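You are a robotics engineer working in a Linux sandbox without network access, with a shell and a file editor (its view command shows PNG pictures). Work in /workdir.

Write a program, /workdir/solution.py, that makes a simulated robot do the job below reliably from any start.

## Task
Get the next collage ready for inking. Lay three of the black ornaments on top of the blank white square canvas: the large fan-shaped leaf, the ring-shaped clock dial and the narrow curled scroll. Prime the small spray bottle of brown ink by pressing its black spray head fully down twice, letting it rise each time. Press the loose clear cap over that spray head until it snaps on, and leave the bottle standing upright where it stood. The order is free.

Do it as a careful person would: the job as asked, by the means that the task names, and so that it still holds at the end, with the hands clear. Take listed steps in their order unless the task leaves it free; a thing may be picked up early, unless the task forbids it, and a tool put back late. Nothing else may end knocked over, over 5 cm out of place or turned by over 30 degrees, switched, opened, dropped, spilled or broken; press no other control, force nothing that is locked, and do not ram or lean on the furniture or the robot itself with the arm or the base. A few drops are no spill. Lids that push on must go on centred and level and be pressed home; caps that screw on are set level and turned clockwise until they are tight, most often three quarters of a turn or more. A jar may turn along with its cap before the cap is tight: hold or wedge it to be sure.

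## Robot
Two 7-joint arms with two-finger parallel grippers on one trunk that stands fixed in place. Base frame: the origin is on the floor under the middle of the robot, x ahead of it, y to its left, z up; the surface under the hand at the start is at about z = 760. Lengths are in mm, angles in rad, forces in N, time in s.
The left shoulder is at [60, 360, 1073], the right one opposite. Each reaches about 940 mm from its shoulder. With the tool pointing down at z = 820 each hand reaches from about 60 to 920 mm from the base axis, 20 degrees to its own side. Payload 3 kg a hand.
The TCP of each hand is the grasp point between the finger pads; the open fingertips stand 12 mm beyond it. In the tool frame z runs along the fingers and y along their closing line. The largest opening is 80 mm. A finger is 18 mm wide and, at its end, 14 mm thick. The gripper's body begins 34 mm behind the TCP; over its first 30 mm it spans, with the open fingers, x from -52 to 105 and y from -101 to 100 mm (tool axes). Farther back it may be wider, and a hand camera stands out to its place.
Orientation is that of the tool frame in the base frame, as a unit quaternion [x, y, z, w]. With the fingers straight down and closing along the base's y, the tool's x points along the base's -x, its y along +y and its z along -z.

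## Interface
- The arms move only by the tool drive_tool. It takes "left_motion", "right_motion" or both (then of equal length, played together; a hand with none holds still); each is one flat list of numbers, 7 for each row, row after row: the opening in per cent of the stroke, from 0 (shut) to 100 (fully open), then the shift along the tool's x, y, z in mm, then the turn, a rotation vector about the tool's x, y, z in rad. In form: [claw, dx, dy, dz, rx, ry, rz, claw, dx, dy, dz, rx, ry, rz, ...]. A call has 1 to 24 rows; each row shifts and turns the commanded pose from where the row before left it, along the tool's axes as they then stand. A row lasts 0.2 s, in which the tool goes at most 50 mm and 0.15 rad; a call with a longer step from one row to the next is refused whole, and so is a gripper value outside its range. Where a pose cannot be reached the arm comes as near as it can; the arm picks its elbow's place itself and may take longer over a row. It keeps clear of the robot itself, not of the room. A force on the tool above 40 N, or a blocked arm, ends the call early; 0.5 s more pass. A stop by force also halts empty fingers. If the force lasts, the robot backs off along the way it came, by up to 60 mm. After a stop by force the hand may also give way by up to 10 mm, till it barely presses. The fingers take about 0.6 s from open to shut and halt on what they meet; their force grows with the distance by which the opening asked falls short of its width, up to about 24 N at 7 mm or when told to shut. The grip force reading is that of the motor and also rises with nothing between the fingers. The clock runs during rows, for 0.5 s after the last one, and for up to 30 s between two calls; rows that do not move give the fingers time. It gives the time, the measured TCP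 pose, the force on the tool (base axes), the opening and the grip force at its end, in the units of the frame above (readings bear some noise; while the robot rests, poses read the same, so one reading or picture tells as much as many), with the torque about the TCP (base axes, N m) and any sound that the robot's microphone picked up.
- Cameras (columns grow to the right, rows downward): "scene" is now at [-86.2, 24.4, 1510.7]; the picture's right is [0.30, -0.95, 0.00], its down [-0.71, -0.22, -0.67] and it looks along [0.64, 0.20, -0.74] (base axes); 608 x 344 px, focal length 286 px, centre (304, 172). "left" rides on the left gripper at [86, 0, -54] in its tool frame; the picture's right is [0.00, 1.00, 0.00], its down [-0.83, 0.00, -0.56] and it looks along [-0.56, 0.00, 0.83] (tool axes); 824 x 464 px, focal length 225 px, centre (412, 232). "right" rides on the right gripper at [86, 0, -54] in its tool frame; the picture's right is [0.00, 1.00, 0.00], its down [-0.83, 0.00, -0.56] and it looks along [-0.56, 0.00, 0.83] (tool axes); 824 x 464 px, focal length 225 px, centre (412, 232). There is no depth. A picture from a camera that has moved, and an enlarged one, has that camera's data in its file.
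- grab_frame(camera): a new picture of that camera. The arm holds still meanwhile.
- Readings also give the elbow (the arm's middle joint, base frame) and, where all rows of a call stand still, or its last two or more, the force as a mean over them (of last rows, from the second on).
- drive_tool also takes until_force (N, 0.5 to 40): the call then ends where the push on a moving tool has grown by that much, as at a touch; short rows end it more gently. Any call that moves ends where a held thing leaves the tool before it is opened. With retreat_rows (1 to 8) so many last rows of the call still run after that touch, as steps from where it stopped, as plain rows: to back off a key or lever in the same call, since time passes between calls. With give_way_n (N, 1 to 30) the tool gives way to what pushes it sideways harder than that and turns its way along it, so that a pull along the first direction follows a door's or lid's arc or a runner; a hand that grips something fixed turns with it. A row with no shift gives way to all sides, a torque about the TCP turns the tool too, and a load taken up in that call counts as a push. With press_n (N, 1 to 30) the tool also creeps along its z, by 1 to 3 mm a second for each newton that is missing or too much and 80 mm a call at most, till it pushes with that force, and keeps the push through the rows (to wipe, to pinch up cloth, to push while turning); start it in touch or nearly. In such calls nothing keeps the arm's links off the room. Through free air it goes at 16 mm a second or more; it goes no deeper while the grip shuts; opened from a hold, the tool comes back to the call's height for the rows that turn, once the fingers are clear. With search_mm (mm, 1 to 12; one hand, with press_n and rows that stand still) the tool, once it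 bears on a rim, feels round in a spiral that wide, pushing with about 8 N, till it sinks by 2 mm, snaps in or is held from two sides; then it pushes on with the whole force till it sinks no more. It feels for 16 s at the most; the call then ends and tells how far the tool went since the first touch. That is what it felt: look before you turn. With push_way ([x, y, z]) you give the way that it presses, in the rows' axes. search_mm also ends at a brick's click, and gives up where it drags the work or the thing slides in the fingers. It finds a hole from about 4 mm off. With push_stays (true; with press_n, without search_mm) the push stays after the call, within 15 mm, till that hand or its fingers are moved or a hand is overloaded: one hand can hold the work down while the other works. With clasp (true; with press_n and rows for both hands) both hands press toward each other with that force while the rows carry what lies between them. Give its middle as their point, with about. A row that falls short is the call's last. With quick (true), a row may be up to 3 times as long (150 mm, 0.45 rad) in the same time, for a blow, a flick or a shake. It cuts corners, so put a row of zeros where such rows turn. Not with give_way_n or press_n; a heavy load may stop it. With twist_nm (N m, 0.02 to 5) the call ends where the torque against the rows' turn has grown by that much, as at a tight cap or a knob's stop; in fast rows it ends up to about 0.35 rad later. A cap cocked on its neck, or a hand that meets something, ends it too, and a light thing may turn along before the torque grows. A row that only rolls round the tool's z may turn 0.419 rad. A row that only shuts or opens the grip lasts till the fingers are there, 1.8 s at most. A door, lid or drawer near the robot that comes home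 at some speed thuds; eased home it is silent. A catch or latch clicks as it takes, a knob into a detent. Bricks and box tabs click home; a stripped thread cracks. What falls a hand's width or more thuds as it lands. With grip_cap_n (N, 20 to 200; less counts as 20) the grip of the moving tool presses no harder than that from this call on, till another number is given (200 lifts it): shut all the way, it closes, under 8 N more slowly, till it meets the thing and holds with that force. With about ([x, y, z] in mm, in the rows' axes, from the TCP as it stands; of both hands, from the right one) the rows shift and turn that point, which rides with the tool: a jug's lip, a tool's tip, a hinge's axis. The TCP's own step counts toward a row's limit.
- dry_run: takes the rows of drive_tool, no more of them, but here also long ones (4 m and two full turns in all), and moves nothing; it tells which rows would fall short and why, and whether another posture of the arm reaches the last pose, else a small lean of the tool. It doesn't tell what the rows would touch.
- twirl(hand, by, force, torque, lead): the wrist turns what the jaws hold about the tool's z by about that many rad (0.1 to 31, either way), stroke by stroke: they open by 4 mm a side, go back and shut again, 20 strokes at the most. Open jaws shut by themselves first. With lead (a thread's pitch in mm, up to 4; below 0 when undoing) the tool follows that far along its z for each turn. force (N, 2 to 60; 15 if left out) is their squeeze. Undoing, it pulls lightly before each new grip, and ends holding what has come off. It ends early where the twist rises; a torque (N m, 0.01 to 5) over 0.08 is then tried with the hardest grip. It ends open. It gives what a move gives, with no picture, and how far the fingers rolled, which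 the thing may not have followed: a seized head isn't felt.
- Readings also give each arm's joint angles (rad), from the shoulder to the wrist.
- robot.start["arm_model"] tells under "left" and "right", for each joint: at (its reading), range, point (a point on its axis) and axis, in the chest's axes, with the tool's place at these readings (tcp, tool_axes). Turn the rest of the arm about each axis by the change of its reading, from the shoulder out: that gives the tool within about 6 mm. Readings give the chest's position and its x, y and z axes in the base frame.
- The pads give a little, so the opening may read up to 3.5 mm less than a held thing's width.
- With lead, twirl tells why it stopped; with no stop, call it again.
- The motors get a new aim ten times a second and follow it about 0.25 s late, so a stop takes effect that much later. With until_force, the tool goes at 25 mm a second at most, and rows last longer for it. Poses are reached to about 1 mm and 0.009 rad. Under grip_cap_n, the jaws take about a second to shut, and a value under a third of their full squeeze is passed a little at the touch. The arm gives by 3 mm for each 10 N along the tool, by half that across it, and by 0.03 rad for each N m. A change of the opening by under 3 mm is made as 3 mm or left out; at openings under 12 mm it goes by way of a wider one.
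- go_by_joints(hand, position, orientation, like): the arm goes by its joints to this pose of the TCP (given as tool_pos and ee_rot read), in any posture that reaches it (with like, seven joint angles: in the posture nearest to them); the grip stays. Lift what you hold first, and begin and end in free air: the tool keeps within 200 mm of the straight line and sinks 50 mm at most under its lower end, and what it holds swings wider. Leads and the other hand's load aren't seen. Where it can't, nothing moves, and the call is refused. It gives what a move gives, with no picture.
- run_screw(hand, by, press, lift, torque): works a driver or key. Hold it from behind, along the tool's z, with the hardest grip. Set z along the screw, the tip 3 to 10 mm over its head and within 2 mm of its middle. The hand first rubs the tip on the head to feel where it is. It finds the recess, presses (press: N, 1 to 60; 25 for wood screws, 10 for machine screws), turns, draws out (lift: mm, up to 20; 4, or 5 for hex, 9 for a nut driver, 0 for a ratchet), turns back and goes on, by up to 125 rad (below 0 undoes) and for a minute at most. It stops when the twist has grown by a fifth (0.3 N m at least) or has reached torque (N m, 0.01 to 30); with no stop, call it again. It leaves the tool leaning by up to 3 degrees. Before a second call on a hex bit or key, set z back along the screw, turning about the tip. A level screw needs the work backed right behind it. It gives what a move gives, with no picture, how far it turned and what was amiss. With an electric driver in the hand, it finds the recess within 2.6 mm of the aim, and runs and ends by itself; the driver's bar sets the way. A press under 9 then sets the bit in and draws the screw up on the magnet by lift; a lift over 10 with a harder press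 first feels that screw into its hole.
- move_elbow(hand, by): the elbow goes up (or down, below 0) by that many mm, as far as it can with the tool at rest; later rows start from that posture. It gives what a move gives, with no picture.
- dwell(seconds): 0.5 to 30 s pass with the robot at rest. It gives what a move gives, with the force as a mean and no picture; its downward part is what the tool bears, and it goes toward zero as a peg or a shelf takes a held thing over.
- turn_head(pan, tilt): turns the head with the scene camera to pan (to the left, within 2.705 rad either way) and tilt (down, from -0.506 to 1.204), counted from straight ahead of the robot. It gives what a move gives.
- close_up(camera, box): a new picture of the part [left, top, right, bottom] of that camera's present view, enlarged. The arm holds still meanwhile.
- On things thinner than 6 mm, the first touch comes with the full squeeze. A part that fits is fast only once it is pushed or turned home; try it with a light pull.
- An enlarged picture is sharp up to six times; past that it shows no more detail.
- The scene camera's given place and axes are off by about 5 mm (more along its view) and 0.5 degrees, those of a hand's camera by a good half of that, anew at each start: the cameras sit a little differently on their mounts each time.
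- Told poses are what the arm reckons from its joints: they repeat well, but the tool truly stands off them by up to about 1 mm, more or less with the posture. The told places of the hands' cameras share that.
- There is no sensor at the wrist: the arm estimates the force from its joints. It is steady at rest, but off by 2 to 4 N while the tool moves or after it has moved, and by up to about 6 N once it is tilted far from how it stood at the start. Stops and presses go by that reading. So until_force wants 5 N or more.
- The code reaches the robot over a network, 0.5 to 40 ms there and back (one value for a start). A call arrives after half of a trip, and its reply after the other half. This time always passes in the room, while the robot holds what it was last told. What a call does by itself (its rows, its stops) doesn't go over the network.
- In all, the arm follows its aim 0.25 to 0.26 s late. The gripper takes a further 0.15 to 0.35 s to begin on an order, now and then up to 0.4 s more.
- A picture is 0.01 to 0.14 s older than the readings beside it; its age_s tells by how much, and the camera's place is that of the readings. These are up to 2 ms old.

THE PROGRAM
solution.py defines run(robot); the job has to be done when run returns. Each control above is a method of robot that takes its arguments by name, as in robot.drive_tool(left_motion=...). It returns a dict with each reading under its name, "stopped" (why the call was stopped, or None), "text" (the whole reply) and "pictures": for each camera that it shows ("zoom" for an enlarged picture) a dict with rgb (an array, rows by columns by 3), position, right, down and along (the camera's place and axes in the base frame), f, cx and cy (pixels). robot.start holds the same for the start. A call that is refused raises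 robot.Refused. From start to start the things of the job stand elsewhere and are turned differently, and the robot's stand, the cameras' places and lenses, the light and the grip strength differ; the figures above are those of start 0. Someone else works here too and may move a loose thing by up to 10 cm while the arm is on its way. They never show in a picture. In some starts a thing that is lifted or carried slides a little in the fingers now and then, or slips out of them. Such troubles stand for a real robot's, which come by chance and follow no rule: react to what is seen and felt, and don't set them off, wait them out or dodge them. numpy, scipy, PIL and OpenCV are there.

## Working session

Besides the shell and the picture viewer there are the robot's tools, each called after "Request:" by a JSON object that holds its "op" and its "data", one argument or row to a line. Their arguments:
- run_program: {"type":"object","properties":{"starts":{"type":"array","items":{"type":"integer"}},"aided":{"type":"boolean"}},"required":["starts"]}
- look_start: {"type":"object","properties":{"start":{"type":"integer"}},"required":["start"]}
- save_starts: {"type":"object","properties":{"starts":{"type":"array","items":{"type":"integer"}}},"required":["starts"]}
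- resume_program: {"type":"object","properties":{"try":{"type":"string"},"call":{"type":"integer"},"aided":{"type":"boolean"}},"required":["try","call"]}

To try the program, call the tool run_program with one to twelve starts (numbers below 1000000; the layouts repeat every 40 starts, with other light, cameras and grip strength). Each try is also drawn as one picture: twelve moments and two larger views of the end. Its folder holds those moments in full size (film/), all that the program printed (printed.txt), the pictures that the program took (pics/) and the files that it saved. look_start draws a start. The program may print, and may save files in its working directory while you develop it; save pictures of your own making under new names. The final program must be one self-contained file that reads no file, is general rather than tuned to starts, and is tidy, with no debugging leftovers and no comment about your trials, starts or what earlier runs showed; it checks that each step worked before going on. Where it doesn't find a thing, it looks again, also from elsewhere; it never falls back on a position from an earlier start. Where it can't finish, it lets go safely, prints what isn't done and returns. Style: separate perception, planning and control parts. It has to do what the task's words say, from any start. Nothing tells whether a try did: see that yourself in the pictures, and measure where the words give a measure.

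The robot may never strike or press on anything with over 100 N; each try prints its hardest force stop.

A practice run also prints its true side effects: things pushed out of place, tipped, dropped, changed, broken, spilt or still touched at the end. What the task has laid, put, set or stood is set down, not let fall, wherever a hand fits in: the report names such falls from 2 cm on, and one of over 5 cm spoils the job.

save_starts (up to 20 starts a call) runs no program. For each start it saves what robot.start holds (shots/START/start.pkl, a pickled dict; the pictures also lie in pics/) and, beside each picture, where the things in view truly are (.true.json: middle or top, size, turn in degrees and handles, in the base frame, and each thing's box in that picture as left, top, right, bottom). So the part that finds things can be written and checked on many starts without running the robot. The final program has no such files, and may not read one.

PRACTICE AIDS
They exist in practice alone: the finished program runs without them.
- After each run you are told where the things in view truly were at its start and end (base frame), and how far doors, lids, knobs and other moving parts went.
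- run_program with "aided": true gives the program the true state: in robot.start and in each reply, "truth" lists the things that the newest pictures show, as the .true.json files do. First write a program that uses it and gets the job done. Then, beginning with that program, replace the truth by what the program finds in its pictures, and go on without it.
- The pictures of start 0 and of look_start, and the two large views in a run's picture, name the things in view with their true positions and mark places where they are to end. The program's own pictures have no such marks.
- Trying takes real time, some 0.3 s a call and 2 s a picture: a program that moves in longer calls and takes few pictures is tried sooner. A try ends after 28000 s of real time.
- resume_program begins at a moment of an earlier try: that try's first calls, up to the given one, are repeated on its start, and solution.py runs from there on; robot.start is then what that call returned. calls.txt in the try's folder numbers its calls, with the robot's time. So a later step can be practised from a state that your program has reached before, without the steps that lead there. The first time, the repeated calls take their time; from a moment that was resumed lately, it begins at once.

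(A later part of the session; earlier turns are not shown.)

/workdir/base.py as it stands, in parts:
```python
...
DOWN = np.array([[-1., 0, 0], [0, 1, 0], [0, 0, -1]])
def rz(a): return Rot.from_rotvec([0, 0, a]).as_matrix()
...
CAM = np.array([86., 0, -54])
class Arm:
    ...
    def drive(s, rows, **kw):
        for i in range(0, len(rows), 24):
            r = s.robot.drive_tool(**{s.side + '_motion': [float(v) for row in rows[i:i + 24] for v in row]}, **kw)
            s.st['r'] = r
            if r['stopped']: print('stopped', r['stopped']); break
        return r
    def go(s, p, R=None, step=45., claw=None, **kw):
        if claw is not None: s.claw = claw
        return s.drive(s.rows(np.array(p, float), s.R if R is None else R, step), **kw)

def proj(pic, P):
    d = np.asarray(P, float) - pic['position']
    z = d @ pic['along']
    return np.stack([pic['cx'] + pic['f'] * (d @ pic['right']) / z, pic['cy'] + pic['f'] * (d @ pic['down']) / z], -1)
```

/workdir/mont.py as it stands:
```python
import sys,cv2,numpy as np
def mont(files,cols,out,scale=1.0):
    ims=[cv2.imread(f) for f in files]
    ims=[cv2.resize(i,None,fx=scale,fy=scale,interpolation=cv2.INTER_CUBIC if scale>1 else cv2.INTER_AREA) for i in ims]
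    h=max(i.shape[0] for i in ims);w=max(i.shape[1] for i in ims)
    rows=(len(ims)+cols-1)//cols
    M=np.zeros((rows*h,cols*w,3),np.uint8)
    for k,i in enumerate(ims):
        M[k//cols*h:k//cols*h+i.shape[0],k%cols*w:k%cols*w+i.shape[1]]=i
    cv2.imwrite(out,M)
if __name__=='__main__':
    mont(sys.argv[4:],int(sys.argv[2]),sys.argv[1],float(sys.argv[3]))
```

View /workdir/v/a.png

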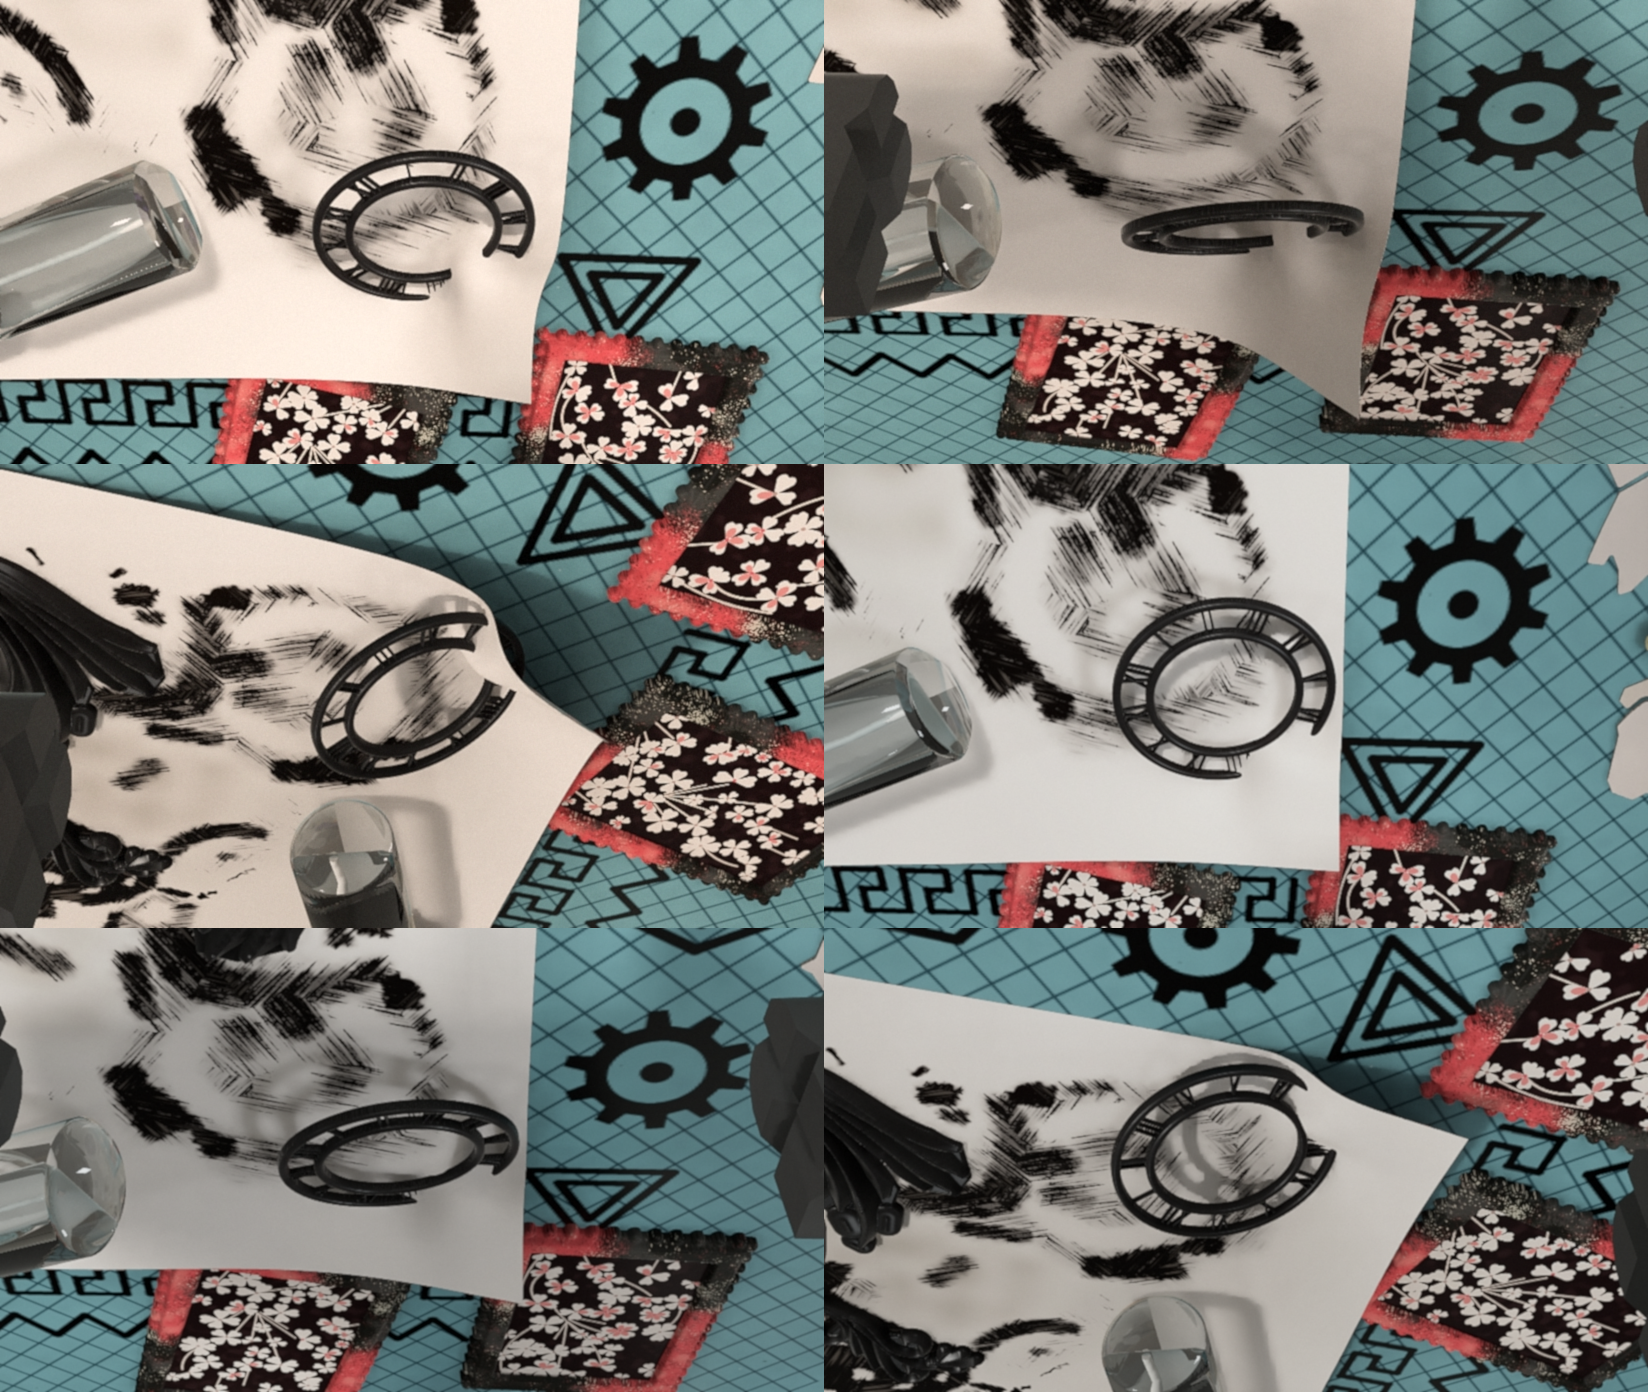

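View /workdir/v/b.png

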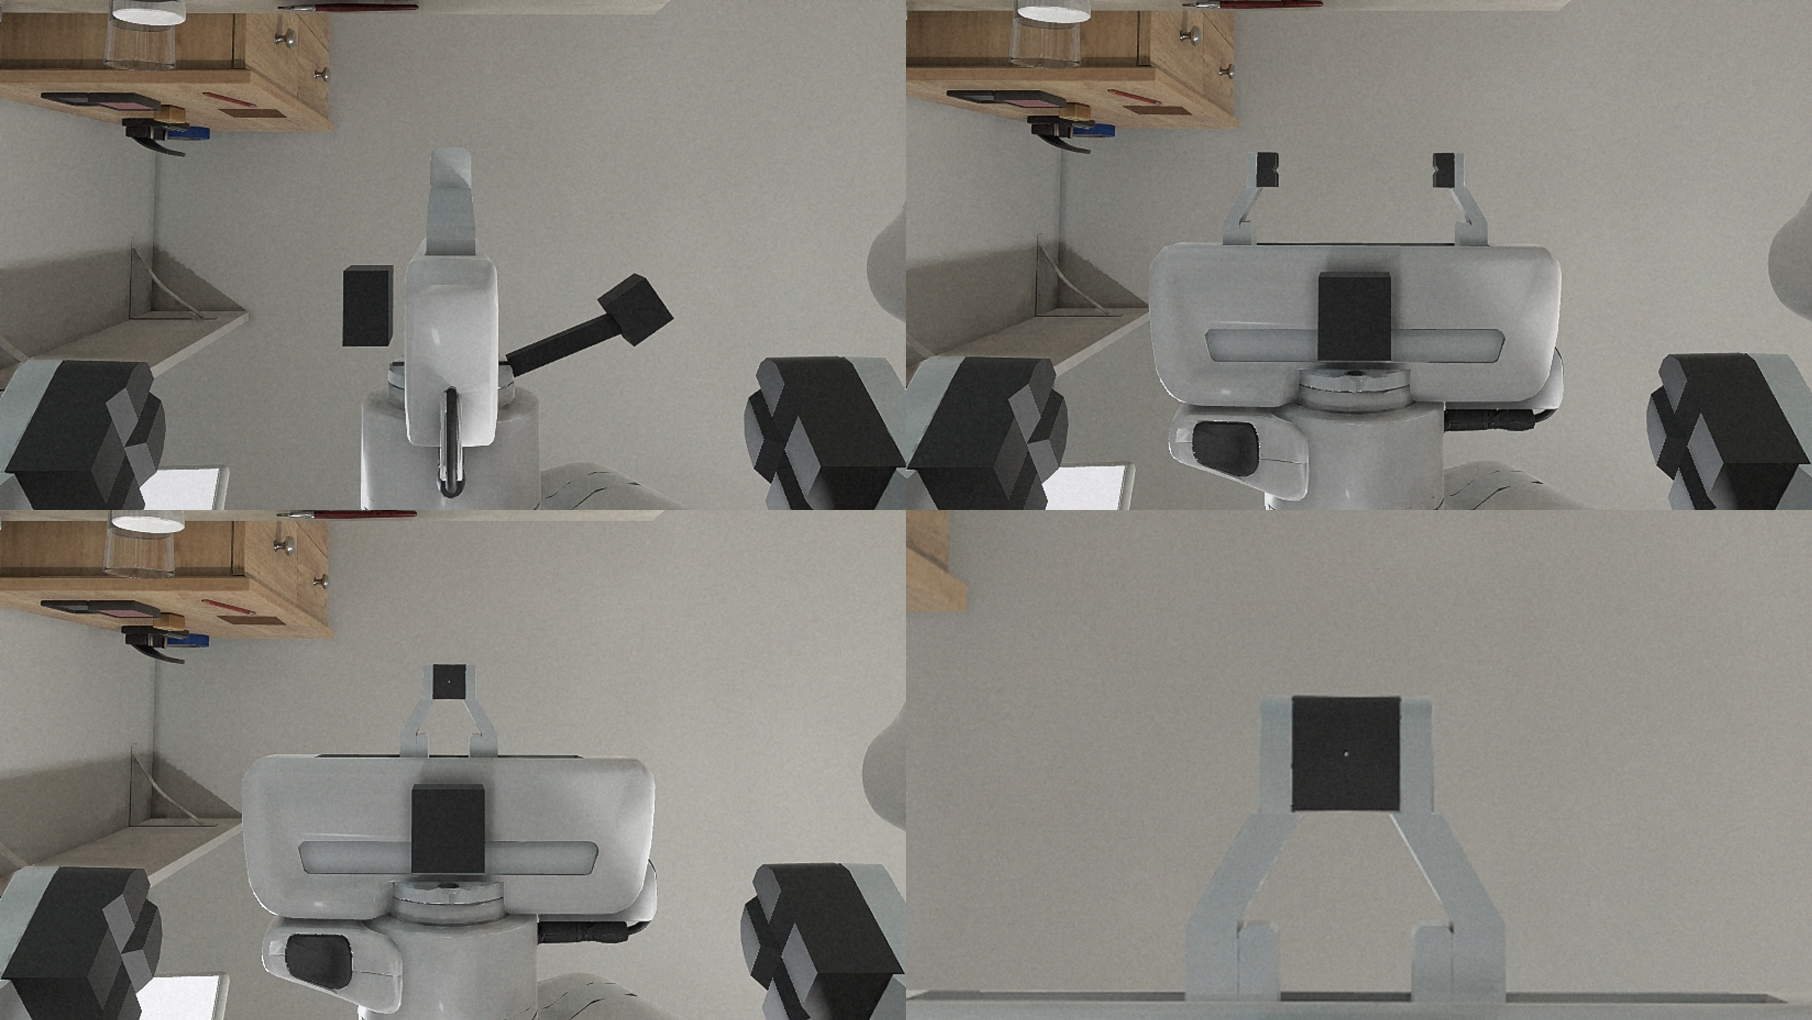

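```bash
cd /workdir && cat > dev.py <<'E'
import numpy as np, cv2, pickle
from base import proj
def ortho(pic, c, half, res, z):
    hx, hy = (half, half) if np.isscalar(half) else half
    xs = c[0] + np.arange(-hx, hx, res); ys = c[1] + np.arange(-hy, hy, res)
    X, Y = np.meshgrid(xs, ys, indexing='ij')
    uv = proj(pic, np.stack([X, Y, np.full_like(X, z)], -1)).astype(np.float32)
    return cv2.remap(pic['rgb'], uv[..., 0]-0.5, uv[..., 1]-0.5, cv2.INTER_CUBIC)
def save(name, rgb): cv2.imwrite(name, np.ascontiguousarray(rgb[..., ::-1]) if rgb.ndim == 3 else rgb)
def grid(im, half, res, step=10):
    im = im.copy()
    for k in np.arange(-half, half, step):
        i = int(round((k + half) / res))
        im[i, ::4] = (255, 0, 0); im[::4, i] = (255, 0, 0)
        cv2.putText(im, str(int(k)), (i + 2, 12), 0, 0.4, (255, 255, 0)); cv2.putText(im, str(int(k)), (2, i + 12), 0, 0.4, (255, 255, 0))
    return im
def gam(im, g=0.5): return (255 * (im / 255.) ** g).astype(np.uint8)
E
python3 -c "
from dev import *
log=pickle.load(open('runs/003_start4/log.pkl','rb'))
a=grid(gam(ortho(log['leaf'],(682,122),40,0.1,763)),40,0.1)
b=grid(gam(ortho(log['scroll'],(700,42),40,0.1,763)),40,0.1)
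save('v/a.png',np.hstack([a,b]))
"
```

```text
(no output)
```

View /workdir/v/a.png

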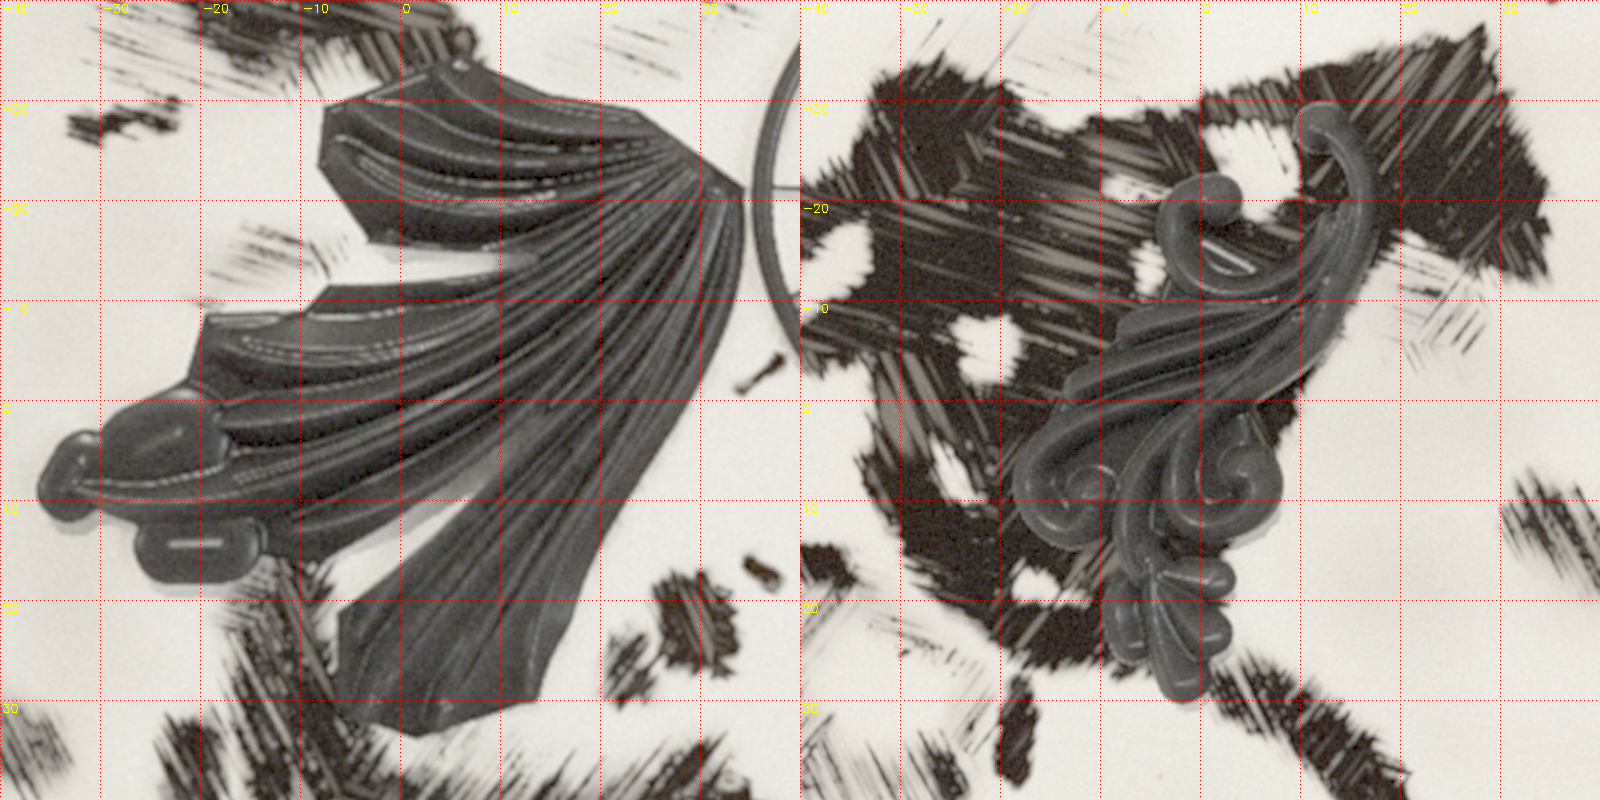

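```bash
cd /workdir && cat >> base.py <<'E'

LOG = open('log.txt', 'w')
def say(*a): print(*a, file=LOG, flush=True)
def brief(arm, tag):
    r = arm.r; s = arm.side
    extra = [l for l in r['text'].split('\n') if not l.startswith(('time_s', 'left_', 'right_', 'chest', 'head pan', 'left joints', 'right joints', 'truth'))]
    say(tag, 't', r['time_s'], 'p', r[s + '_tool_pos'], 'F', r[s + '_ft_force'], 'w', r[s + '_width'], 'g', r[s + '_gripper_force'], 'stop', r['stopped'], extra)
def truth(r, name):
    for t in r['truth']:
        if t['name'] == name or (name in t['name'] and 'ornament' in t['name']): return t
def zoom(arm, P, half):
    c = arm.p + arm.R @ CAM
    pic = dict(position=c, right=arm.R @ np.array([0, 1., 0]), down=arm.R @ np.array([-0.827, 0, -0.5623]), along=arm.R @ np.array([-0.5623, 0, 0.827]), f=arm.robot.start['pictures'][arm.side]['f'], cx=412, cy=232)
    u, v = proj(pic, P); d = (np.array(P) - c) @ pic['along']
    h = half * pic['f'] / d
    r = arm.robot.close_up(camera=arm.side, box=[max(0, int(u - h)), max(0, int(v - h)), min(824, int(u + h)), min(464, int(v + h))])
    return r
E
cat base.py > solution.py; cat >> solution.py <<'E'

def run(robot):
    st = {'r': robot.start}
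    L, R = Arm(robot, 'left', st), Arm(robot, 'right', st)
    log = {}
    def still(arm, n=2, **kw): return arm.drive([[arm.claw, 0, 0, 0, 0, 0, 0]] * n, **kw)
    def dz(arm, d, n=1, **kw): return arm.drive([[arm.claw, 0, 0, d / n, 0, 0, 0]] * n, **kw)
    R.go([420, -70, 950]); brief(R, 'above')
    st['r'] = robot.dwell(seconds=1); brief(R, 'dwell')
    still(R); brief(R, 'still')
    R.go([420, -70, 890], claw=0); brief(R, 'above')
    still(R, 4); brief(R, 'still')
    R.go([420, -70, 884]); brief(R, 'near')
    for i in range(22):
        dz(R, 1.0); brief(R, f'dz{i}')
        t = truth(R.r, 'brown ink mister spray head'); 
        if R.r['right_ft_force'][2] > 30: break
    r = zoom(R, [420, -70, 860], 30); say(truth(r, 'brown ink mister spray head'))
    dz(R, -20); brief(R, 'up')
    R.go([420, -70, 884]); brief(R, 'near')
    dz(R, 24, 12, until_force=28); brief(R, 'until')
    still(R, 3); brief(R, 'still')
    dz(R, -20); brief(R, 'up')
    R.go([420, -70, 950], claw=60)
    # cap
    Rc = rz(np.pi / 2) @ DOWN
    R.go([390, -170, 930], Rc); R.go([390, -170, 800], Rc); R.go([390, -170, 784], Rc); brief(R, 'at cap')
    R.claw = 0; still(R, 1); brief(R, 'shut'); still(R, 3); brief(R, 'shut')
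    R.go([390, -170, 930], Rc); brief(R, 'lifted')
    r = zoom(R, R.p, 40); say(truth(r, 'brown ink mister clear overcap'))
    R.go([420, -70, 930], Rc); R.go([420, -70, 900], Rc); R.go([420, -70, 876], Rc); brief(R, 'over')
    for i in range(26):
        dz(R, 1.0); brief(R, f'dz{i}')
        if R.r['right_ft_force'][2] > 30: break
    r = zoom(R, R.p, 40); say(truth(r, 'brown ink mister clear overcap'))
    R.claw = 60; still(R, 4); brief(R, 'open')
    R.go([420, -70, 950], Rc)
    r = zoom(R, [420, -70, 850], 40); say(truth(r, 'brown ink mister clear overcap'))
    R.go([450, -330, 1000], DOWN)
    # table touch
    L.go([520, 150, 800], claw=50); L.go([520, 150, 778]); brief(L, 'near')
    for i in range(12):
        dz(L, 0.7); brief(L, f'dz{i}')
    dz(L, -10); brief(L, 'up')
    dz(L, 14, 14, until_force=6); brief(L, 'until'); still(L); brief(L, 'still')
    dz(L, -10); brief(L, 'up')
    dz(L, 14, 4, until_force=6); brief(L, 'until'); still(L); brief(L, 'still')
    dz(L, -50, 2)
E
```

```text
(no output)
```

Request:
{"op": "run_program", "data": {
  "starts": [4],
  "aided": true
}}

```text
start 4: the program ran to its end; ended at 80 s after 88 calls; force stops 0; side effects: none; picture: runs/005_start4/film.png
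truly, at the start (base frame, mm): acanthus leaf ornament middle [682.0, 122.0, 764.0], turned -90.0 degrees; blank canvas middle [334.0, 102.0, 768.0], turned 2.0 degrees; clock dial ornament middle [662.0, 187.0, 763.0], turned 10.0 degrees; scroll ornament middle [700.0, 42.0, 763.0], turned -90.0 degrees; brown ink mister spray head middle [420.0, -70.0, 859.0], slid to -0.0 (shut 0.0, open 5.0); brown ink mister pump collar middle [420.0, -70.0, 806.0], turned -90.0 degrees; teal ink mister spray head middle [580.0, -380.0, 859.0], slid to -0.0 (shut 0.0, open 5.0); teal ink mister clear overcap middle [580.0, -380.0, 856.0], turned -90.0 degrees; teal ink mister pump collar middle [580.0, -380.0, 806.0], turned -90.0 degrees; brown ink mister middle [420.0, -70.0, 797.0], turned -90.0 degrees; paper violet middle [616.0, 328.0, 789.0], turned -90.0 degrees; keyhole ornament middle [650.0, -150.0, 763.0], turned -90.0 degrees; filigree diamond ornament middle [650.0, -210.0, 762.0], turned -90.0 degrees; brown ink mister clear overcap middle [390.0, -170.0, 775.0], turned -90.0 degrees; paper violet middle [558.0, 342.0, 789.0], turned -90.0 degrees; paper violet middle [593.0, 371.0, 789.0], turned -90.0 degrees
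truly, at the end (base frame, mm): acanthus leaf ornament middle [682.0, 122.0, 764.0], turned -90.0 degrees; blank canvas middle [334.0, 102.0, 768.0], turned 2.0 degrees; clock dial ornament middle [662.0, 187.0, 763.0], turned 10.0 degrees; scroll ornament middle [700.0, 42.0, 763.0], turned -90.0 degrees; brown ink mister spray head middle [421.0, -69.0, 859.0], slid to -0.0 (shut 0.0, open 5.0); brown ink mister pump collar middle [421.0, -69.0, 806.0], turned -90.0 degrees; paint-stained paper sheet middle [684.0, 80.0, 762.0], its own corners [[532.0, 180.0, 761.0], [540.0, -30.0, 761.0], [828.0, -14.0, 778.0], [829.0, 190.0, 765.0]], 100% lying open; teal ink mister spray head middle [580.0, -380.0, 859.0], slid to -0.0 (shut 0.0, open 5.0); paper violet middle [558.0, 342.0, 789.0], turned -90.0 degrees; teal ink mister clear overcap middle [580.0, -380.0, 856.0], turned -90.0 degrees; paper violet middle [616.0, 328.0, 789.0], turned -90.0 degrees; teal ink mister pump collar middle [580.0, -380.0, 806.0], turned -90.0 degrees; stout mushroom cut-out middle [709.0, 269.0, 761.0], turned -90.0 degrees; paper violet middle [593.0, 371.0, 789.0], turned -90.0 degrees; trinket dish middle [593.0, 371.0, 782.0], turned -90.0 degrees; pressed sisal pad middle [593.0, 371.0, 774.0], turned -90.0 degrees
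truly, parts that move: brown ink mister spray head slides from 0 (shut) to 5 (open) mm: -0 at the start, -0 to 5 on the way, -0 at the end; teal ink mister spray head slides from 0 (shut) to 5 (open) mm: -0 at the start, -0 to -0 on the way, -0 at the end
stopped stopped in row 12 (right hand): the force on the tool changed by as much as was asked; the commanded pose now lies on the row's line, as far along as the tool got
stopped stopped in row 10 (left hand): the force on the tool changed by as much as was asked; the commanded pose now lies on the row's line, as far along as the tool got
stopped stopped in row 4 (left hand): the force on the tool changed by as much as was asked; the commanded pose now lies on the row's line, as far along as the tool got
```

```bash
cd /workdir && cut -c1-260 runs/005_start4/log.txt | sed 's/stop None//; s/\[\]//' ; python3 mont.py v/a.png 2 1.0 $(ls runs/005_start4/pics/*zoom.png)
```

```text
above t 1.6 p [419.4, -70.0, 949.7] F [0.5, 0.8, -0.1] w 79.9 g 0.2  
dwell t 3.1 p [420.2, -70.3, 950.0] F [1.0, 1.9, -0.4] w 79.9 g 0.0  
still t 4.0 p [420.2, -70.3, 950.0] F [1.0, 1.9, -0.4] w 79.9 g 0.1  
above t 4.9 p [420.1, -69.5, 890.2] F [-0.5, 0.2, 0.8] w 0.0 g 31.6  
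still t 6.2 p [420.1, -69.8, 890.0] F [-0.7, 0.5, 0.9] w 0.0 g 31.8  
near t 6.9 p [420.1, -69.5, 883.8] F [1.5, 0.8, -0.6] w 0.0 g 31.9  
dz0 t 7.6 p [420.2, -69.6, 882.9] F [1.9, 0.4, -0.3] w 0.0 g 32.0  
dz1 t 8.3 p [420.2, -69.7, 881.9] F [1.7, -0.1, -0.2] w 0.0 g 31.8  
dz2 t 9.0 p [420.2, -69.5, 880.7] F [1.4, 0.8, 0.3] w 0.0 g 31.8  
dz3 t 9.7 p [420.1, -69.5, 879.9] F [1.1, 0.8, -0.4] w 0.0 g 31.9  
dz4 t 10.4 p [420.1, -69.8, 878.8] F [1.1, 1.7, -0.7] w 0.0 g 32.2  
dz5 t 11.1 p [420.0, -69.9, 877.9] F [1.4, 2.0, 0.0] w 0.0 g 31.8  
dz6 t 11.8 p [420.1, -69.7, 876.6] F [2.1, 2.3, -0.9] w 0.0 g 31.3  
dz7 t 12.5 p [420.2, -69.6, 876.3] F [2.0, 2.2, 1.2] w 0.0 g 31.9  
dz8 t 13.2 p [420.2, -69.6, 876.3] F [1.9, 2.1, 2.2] w 0.0 g 32.1  
dz9 t 14.0 p [420.3, -69.4, 876.3] F [1.4, 1.9, 4.6] w 0.0 g 32.0  
dz10 t 14.7 p [420.2, -69.6, 875.9] F [1.1, 2.7, 5.6] w 0.0 g 32.0  
dz11 t 15.4 p [420.3, -69.5, 875.5] F [0.1, 2.5, 6.8] w 0.0 g 31.9  
dz12 t 16.1 p [420.4, -69.5, 874.9] F [-0.5, 1.1, 9.0] w 0.0 g 31.8  
dz13 t 16.8 p [420.7, -69.6, 874.1] F [-0.8, 1.3, 9.9] w 0.0 g 32.3  ['heard: click']
dz14 t 17.5 p [420.8, -69.6, 873.8] F [-1.3, 1.4, 10.9] w 0.0 g 31.0  
dz15 t 18.2 p [420.4, -69.5, 873.3] F [-0.3, 0.8, 11.9] w 0.0 g 31.8  
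dz16 t 18.9 p [420.9, -69.4, 873.0] F [-0.5, 1.2, 14.0] w 0.0 g 31.7  
dz17 t 19.6 p [420.7, -69.0, 872.1] F [-0.5, 0.1, 15.4] w 0.0 g 32.3  
dz18 t 20.3 p [421.3, -69.0, 872.0] F [-1.9, 1.0, 16.5] w 0.0 g 31.6  
dz19 t 21.0 p [420.5, -69.1, 871.2] F [-2.4, 1.0, 18.2] w 0.0 g 31.0  
dz20 t 21.7 p [421.3, -68.8, 871.4] F [-2.4, 0.6, 20.5] w 0.0 g 32.6  
dz21 t 22.4 p [421.0, -68.9, 871.3] F [-2.5, 0.1, 22.2] w 0.0 g 31.8  
{'name': 'brown ink mister spray head', 'centre': [421.0, -70.0, 854.0], 'moves': 'slides', 'axis': [-0.01, 0.0, -1.0], 'now': 5.0, 'shut_open': [0.0, 5.0]}
up t 23.2 p [419.5, -69.9, 881.3] F [-1.3, 0.8, 0.0] w 0.0 g 31.4  
near t 23.9 p [420.6, -70.1, 884.7] F [-0.7, 2.2, -1.3] w 0.0 g 31.9  
until t 27.1 p [422.7, -68.1, 874.9] F [1.4, 2.5, 8.7] w 0.0 g 32.1 stop stopped in row 12 (right hand): the force on the tool changed by as much as was asked; the commanded pose now lies on the row's line, as far along as the tool got ['heard: click', "stoppe
still t 28.2 p [421.3, -69.1, 875.0] F [2.3, 2.0, 9.5] w 0.0 g 31.8  
up t 28.9 p [420.2, -70.3, 890.8] F [-0.4, 1.3, -0.9] w 0.0 g 31.9  
at cap t 35.4 p [390.2, -169.3, 784.6] F [-0.1, 0.8, -0.7] w 47.9 g 0.0  
shut t 36.7 p [390.1, -169.6, 784.6] F [0.0, 0.8, -0.9] w 23.5 g 41.2  
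shut t 37.8 p [390.2, -169.6, 784.6] F [0.0, 0.8, -0.9] w 23.5 g 40.8  
lifted t 39.1 p [389.6, -170.1, 929.4] F [0.4, 1.2, -0.2] w 23.5 g 41.0  
{'name': 'brown ink mister clear overcap', 'centre': [389.0, -171.0, 920.0], 'size': [26.0, 24.0, 31.0], 'yaw': -90.0, 'tilt': 0, 'foot_top_z': [905.0, 936.0]}
over t 41.7 p [420.0, -69.6, 876.2] F [0.0, 1.9, 0.5] w 23.5 g 41.0  
dz0 t 42.4 p [420.0, -70.0, 874.7] F [0.2, 1.8, 0.5] w 23.5 g 41.2  
dz1 t 43.1 p [420.1, -69.9, 874.0] F [-0.5, 0.8, 0.3] w 23.5 g 40.3  
dz2 t 43.8 p [420.1, -69.9, 872.8] F [0.2, 0.5, 0.0] w 23.5 g 40.9  
dz3 t 44.5 p [420.2, -69.8, 872.6] F [0.1, 0.5, 2.3] w 23.5 g 41.1  
dz4 t 45.2 p [420.3, -69.7, 872.6] F [-0.3, 0.1, 5.2] w 23.5 g 41.1  
dz5 t 45.9 p [420.5, -69.5, 872.6] F [-0.8, -0.4, 7.5] w 23.5 g 41.3  
dz6 t 46.6 p [420.6, -69.6, 872.6] F [-1.9, 0.1, 9.2] w 23.5 g 40.7  
dz7 t 47.3 p [420.9, -69.4, 872.6] F [-2.1, -0.9, 12.5] w 23.5 g 41.5  
dz8 t 48.0 p [421.0, -69.5, 872.6] F [-2.5, -0.4, 14.4] w 23.5 g 40.9  
dz9 t 48.7 p [421.1, -69.4, 872.6] F [-3.0, -0.6, 17.0] w 23.5 g 40.7  
dz10 t 49.5 p [421.1, -69.3, 872.6] F [-1.6, -1.8, 19.0] w 23.5 g 41.2  
dz11 t 50.2 p [421.2, -69.1, 872.6] F [-2.0, -2.0, 20.8] w 23.5 g 41.2  
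dz12 t 50.9 p [421.4, -68.9, 872.6] F [-2.5, -2.4, 23.1] w 23.5 g 41.3  
dz13 t 51.6 p [421.6, -68.8, 872.5] F [-2.3, -1.3, 25.3] w 23.5 g 41.1  
dz14 t 52.3 p [421.8, -68.6, 872.5] F [-2.8, -1.6, 27.5] w 23.5 g 41.4  
dz15 t 53.0 p [422.0, -68.4, 872.5] F [-3.0, -1.8, 29.7] w 23.5 g 40.8  
dz16 t 53.7 p [422.3, -68.3, 872.2] F [-4.0, -2.5, 32.5] w 23.5 g 41.0  
{'name': 'brown ink mister clear overcap', 'centre': [422.0, -69.0, 863.0], 'size': [26.0, 24.0, 31.0], 'yaw': -90.0, 'tilt': 0, 'foot_top_z': [848.0, 879.0]}
open t 56.4 p [422.3, -68.2, 872.4] F [1.4, 0.8, -0.8] w 48.3 g 0.0  
{'name': 'brown ink mister clear overcap', 'centre': [422.0, -69.0, 864.0], 'size': [26.0, 24.0, 31.0], 'yaw': -90.0, 'tilt': 0, 'foot_top_z': [848.0, 879.0]}
near t 63.4 p [520.1, 150.4, 778.9] F [2.1, 0.0, -1.1] w 40.1 g 0.0  
dz0 t 64.1 p [520.1, 150.5, 777.8] F [1.8, 0.6, -1.4] w 40.1 g 0.0  
dz1 t 64.8 p [520.2, 150.5, 776.5] F [2.5, 0.0, -1.2] w 40.1 g 0.0  
dz2 t 65.5 p [520.3, 150.3, 775.7] F [2.8, -0.1, -0.6] w 40.1 g 0.1  
dz3 t 66.2 p [520.4, 150.3, 775.9] F [2.9, -0.2, -0.5] w 40.1 g 0.1  
dz4 t 66.9 p [520.1, 150.3, 774.8] F [2.6, -0.1, -0.1] w 40.1 g 0.0  
dz5 t 67.6 p [520.2, 150.6, 773.6] F [2.9, -0.3, -0.3] w 40.1 g 0.1  
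dz6 t 68.3 p [520.3, 150.6, 773.7] F [2.8, -0.2, -0.2] w 40.1 g 0.0  
dz7 t 69.0 p [520.3, 150.6, 773.3] F [2.8, -0.5, 1.3] w 40.1 g 0.0  
dz8 t 69.8 p [520.3, 150.6, 773.3] F [2.4, -0.1, 2.5] w 40.1 g 0.1  
dz9 t 70.5 p [520.3, 150.6, 773.3] F [1.6, 0.1, 5.0] w 40.1 g 0.1  
dz10 t 71.2 p [520.3, 150.6, 773.3] F [0.7, 0.6, 7.3] w 40.1 g 0.0  
dz11 t 71.9 p [520.3, 150.6, 773.3] F [0.9, 0.6, 7.2] w 40.1 g 0.0  
up t 72.6 p [520.3, 150.5, 779.2] F [3.0, -0.2, -2.2] w 40.1 g 0.1  
until t 75.0 p [520.0, 151.1, 773.5] F [2.9, -0.3, -1.0] w 40.1 g 0.0 stop stopped in row 10 (left hand): the force on the tool changed by as much as was asked; the commanded pose now lies on the row's line, as far along as the tool got ["stopped in row 10 (le
still t 75.9 p [520.0, 151.1, 773.5] F [2.7, -0.3, -0.9] w 40.1 g 0.1  
up t 76.7 p [520.2, 150.6, 783.0] F [3.0, -0.1, -0.6] w 40.1 g 0.0  
until t 78.1 p [519.9, 150.3, 773.4] F [3.1, -0.3, 0.8] w 40.1 g 0.1 stop stopped in row 4 (left hand): the force on the tool changed by as much as was asked; the commanded pose now lies on the row's line, as far along as the tool got ["stopped in row 4 (left 
still t 79.0 p [519.9, 150.2, 773.4] F [3.1, -0.2, 0.5] w 40.1 g 0.1  
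```

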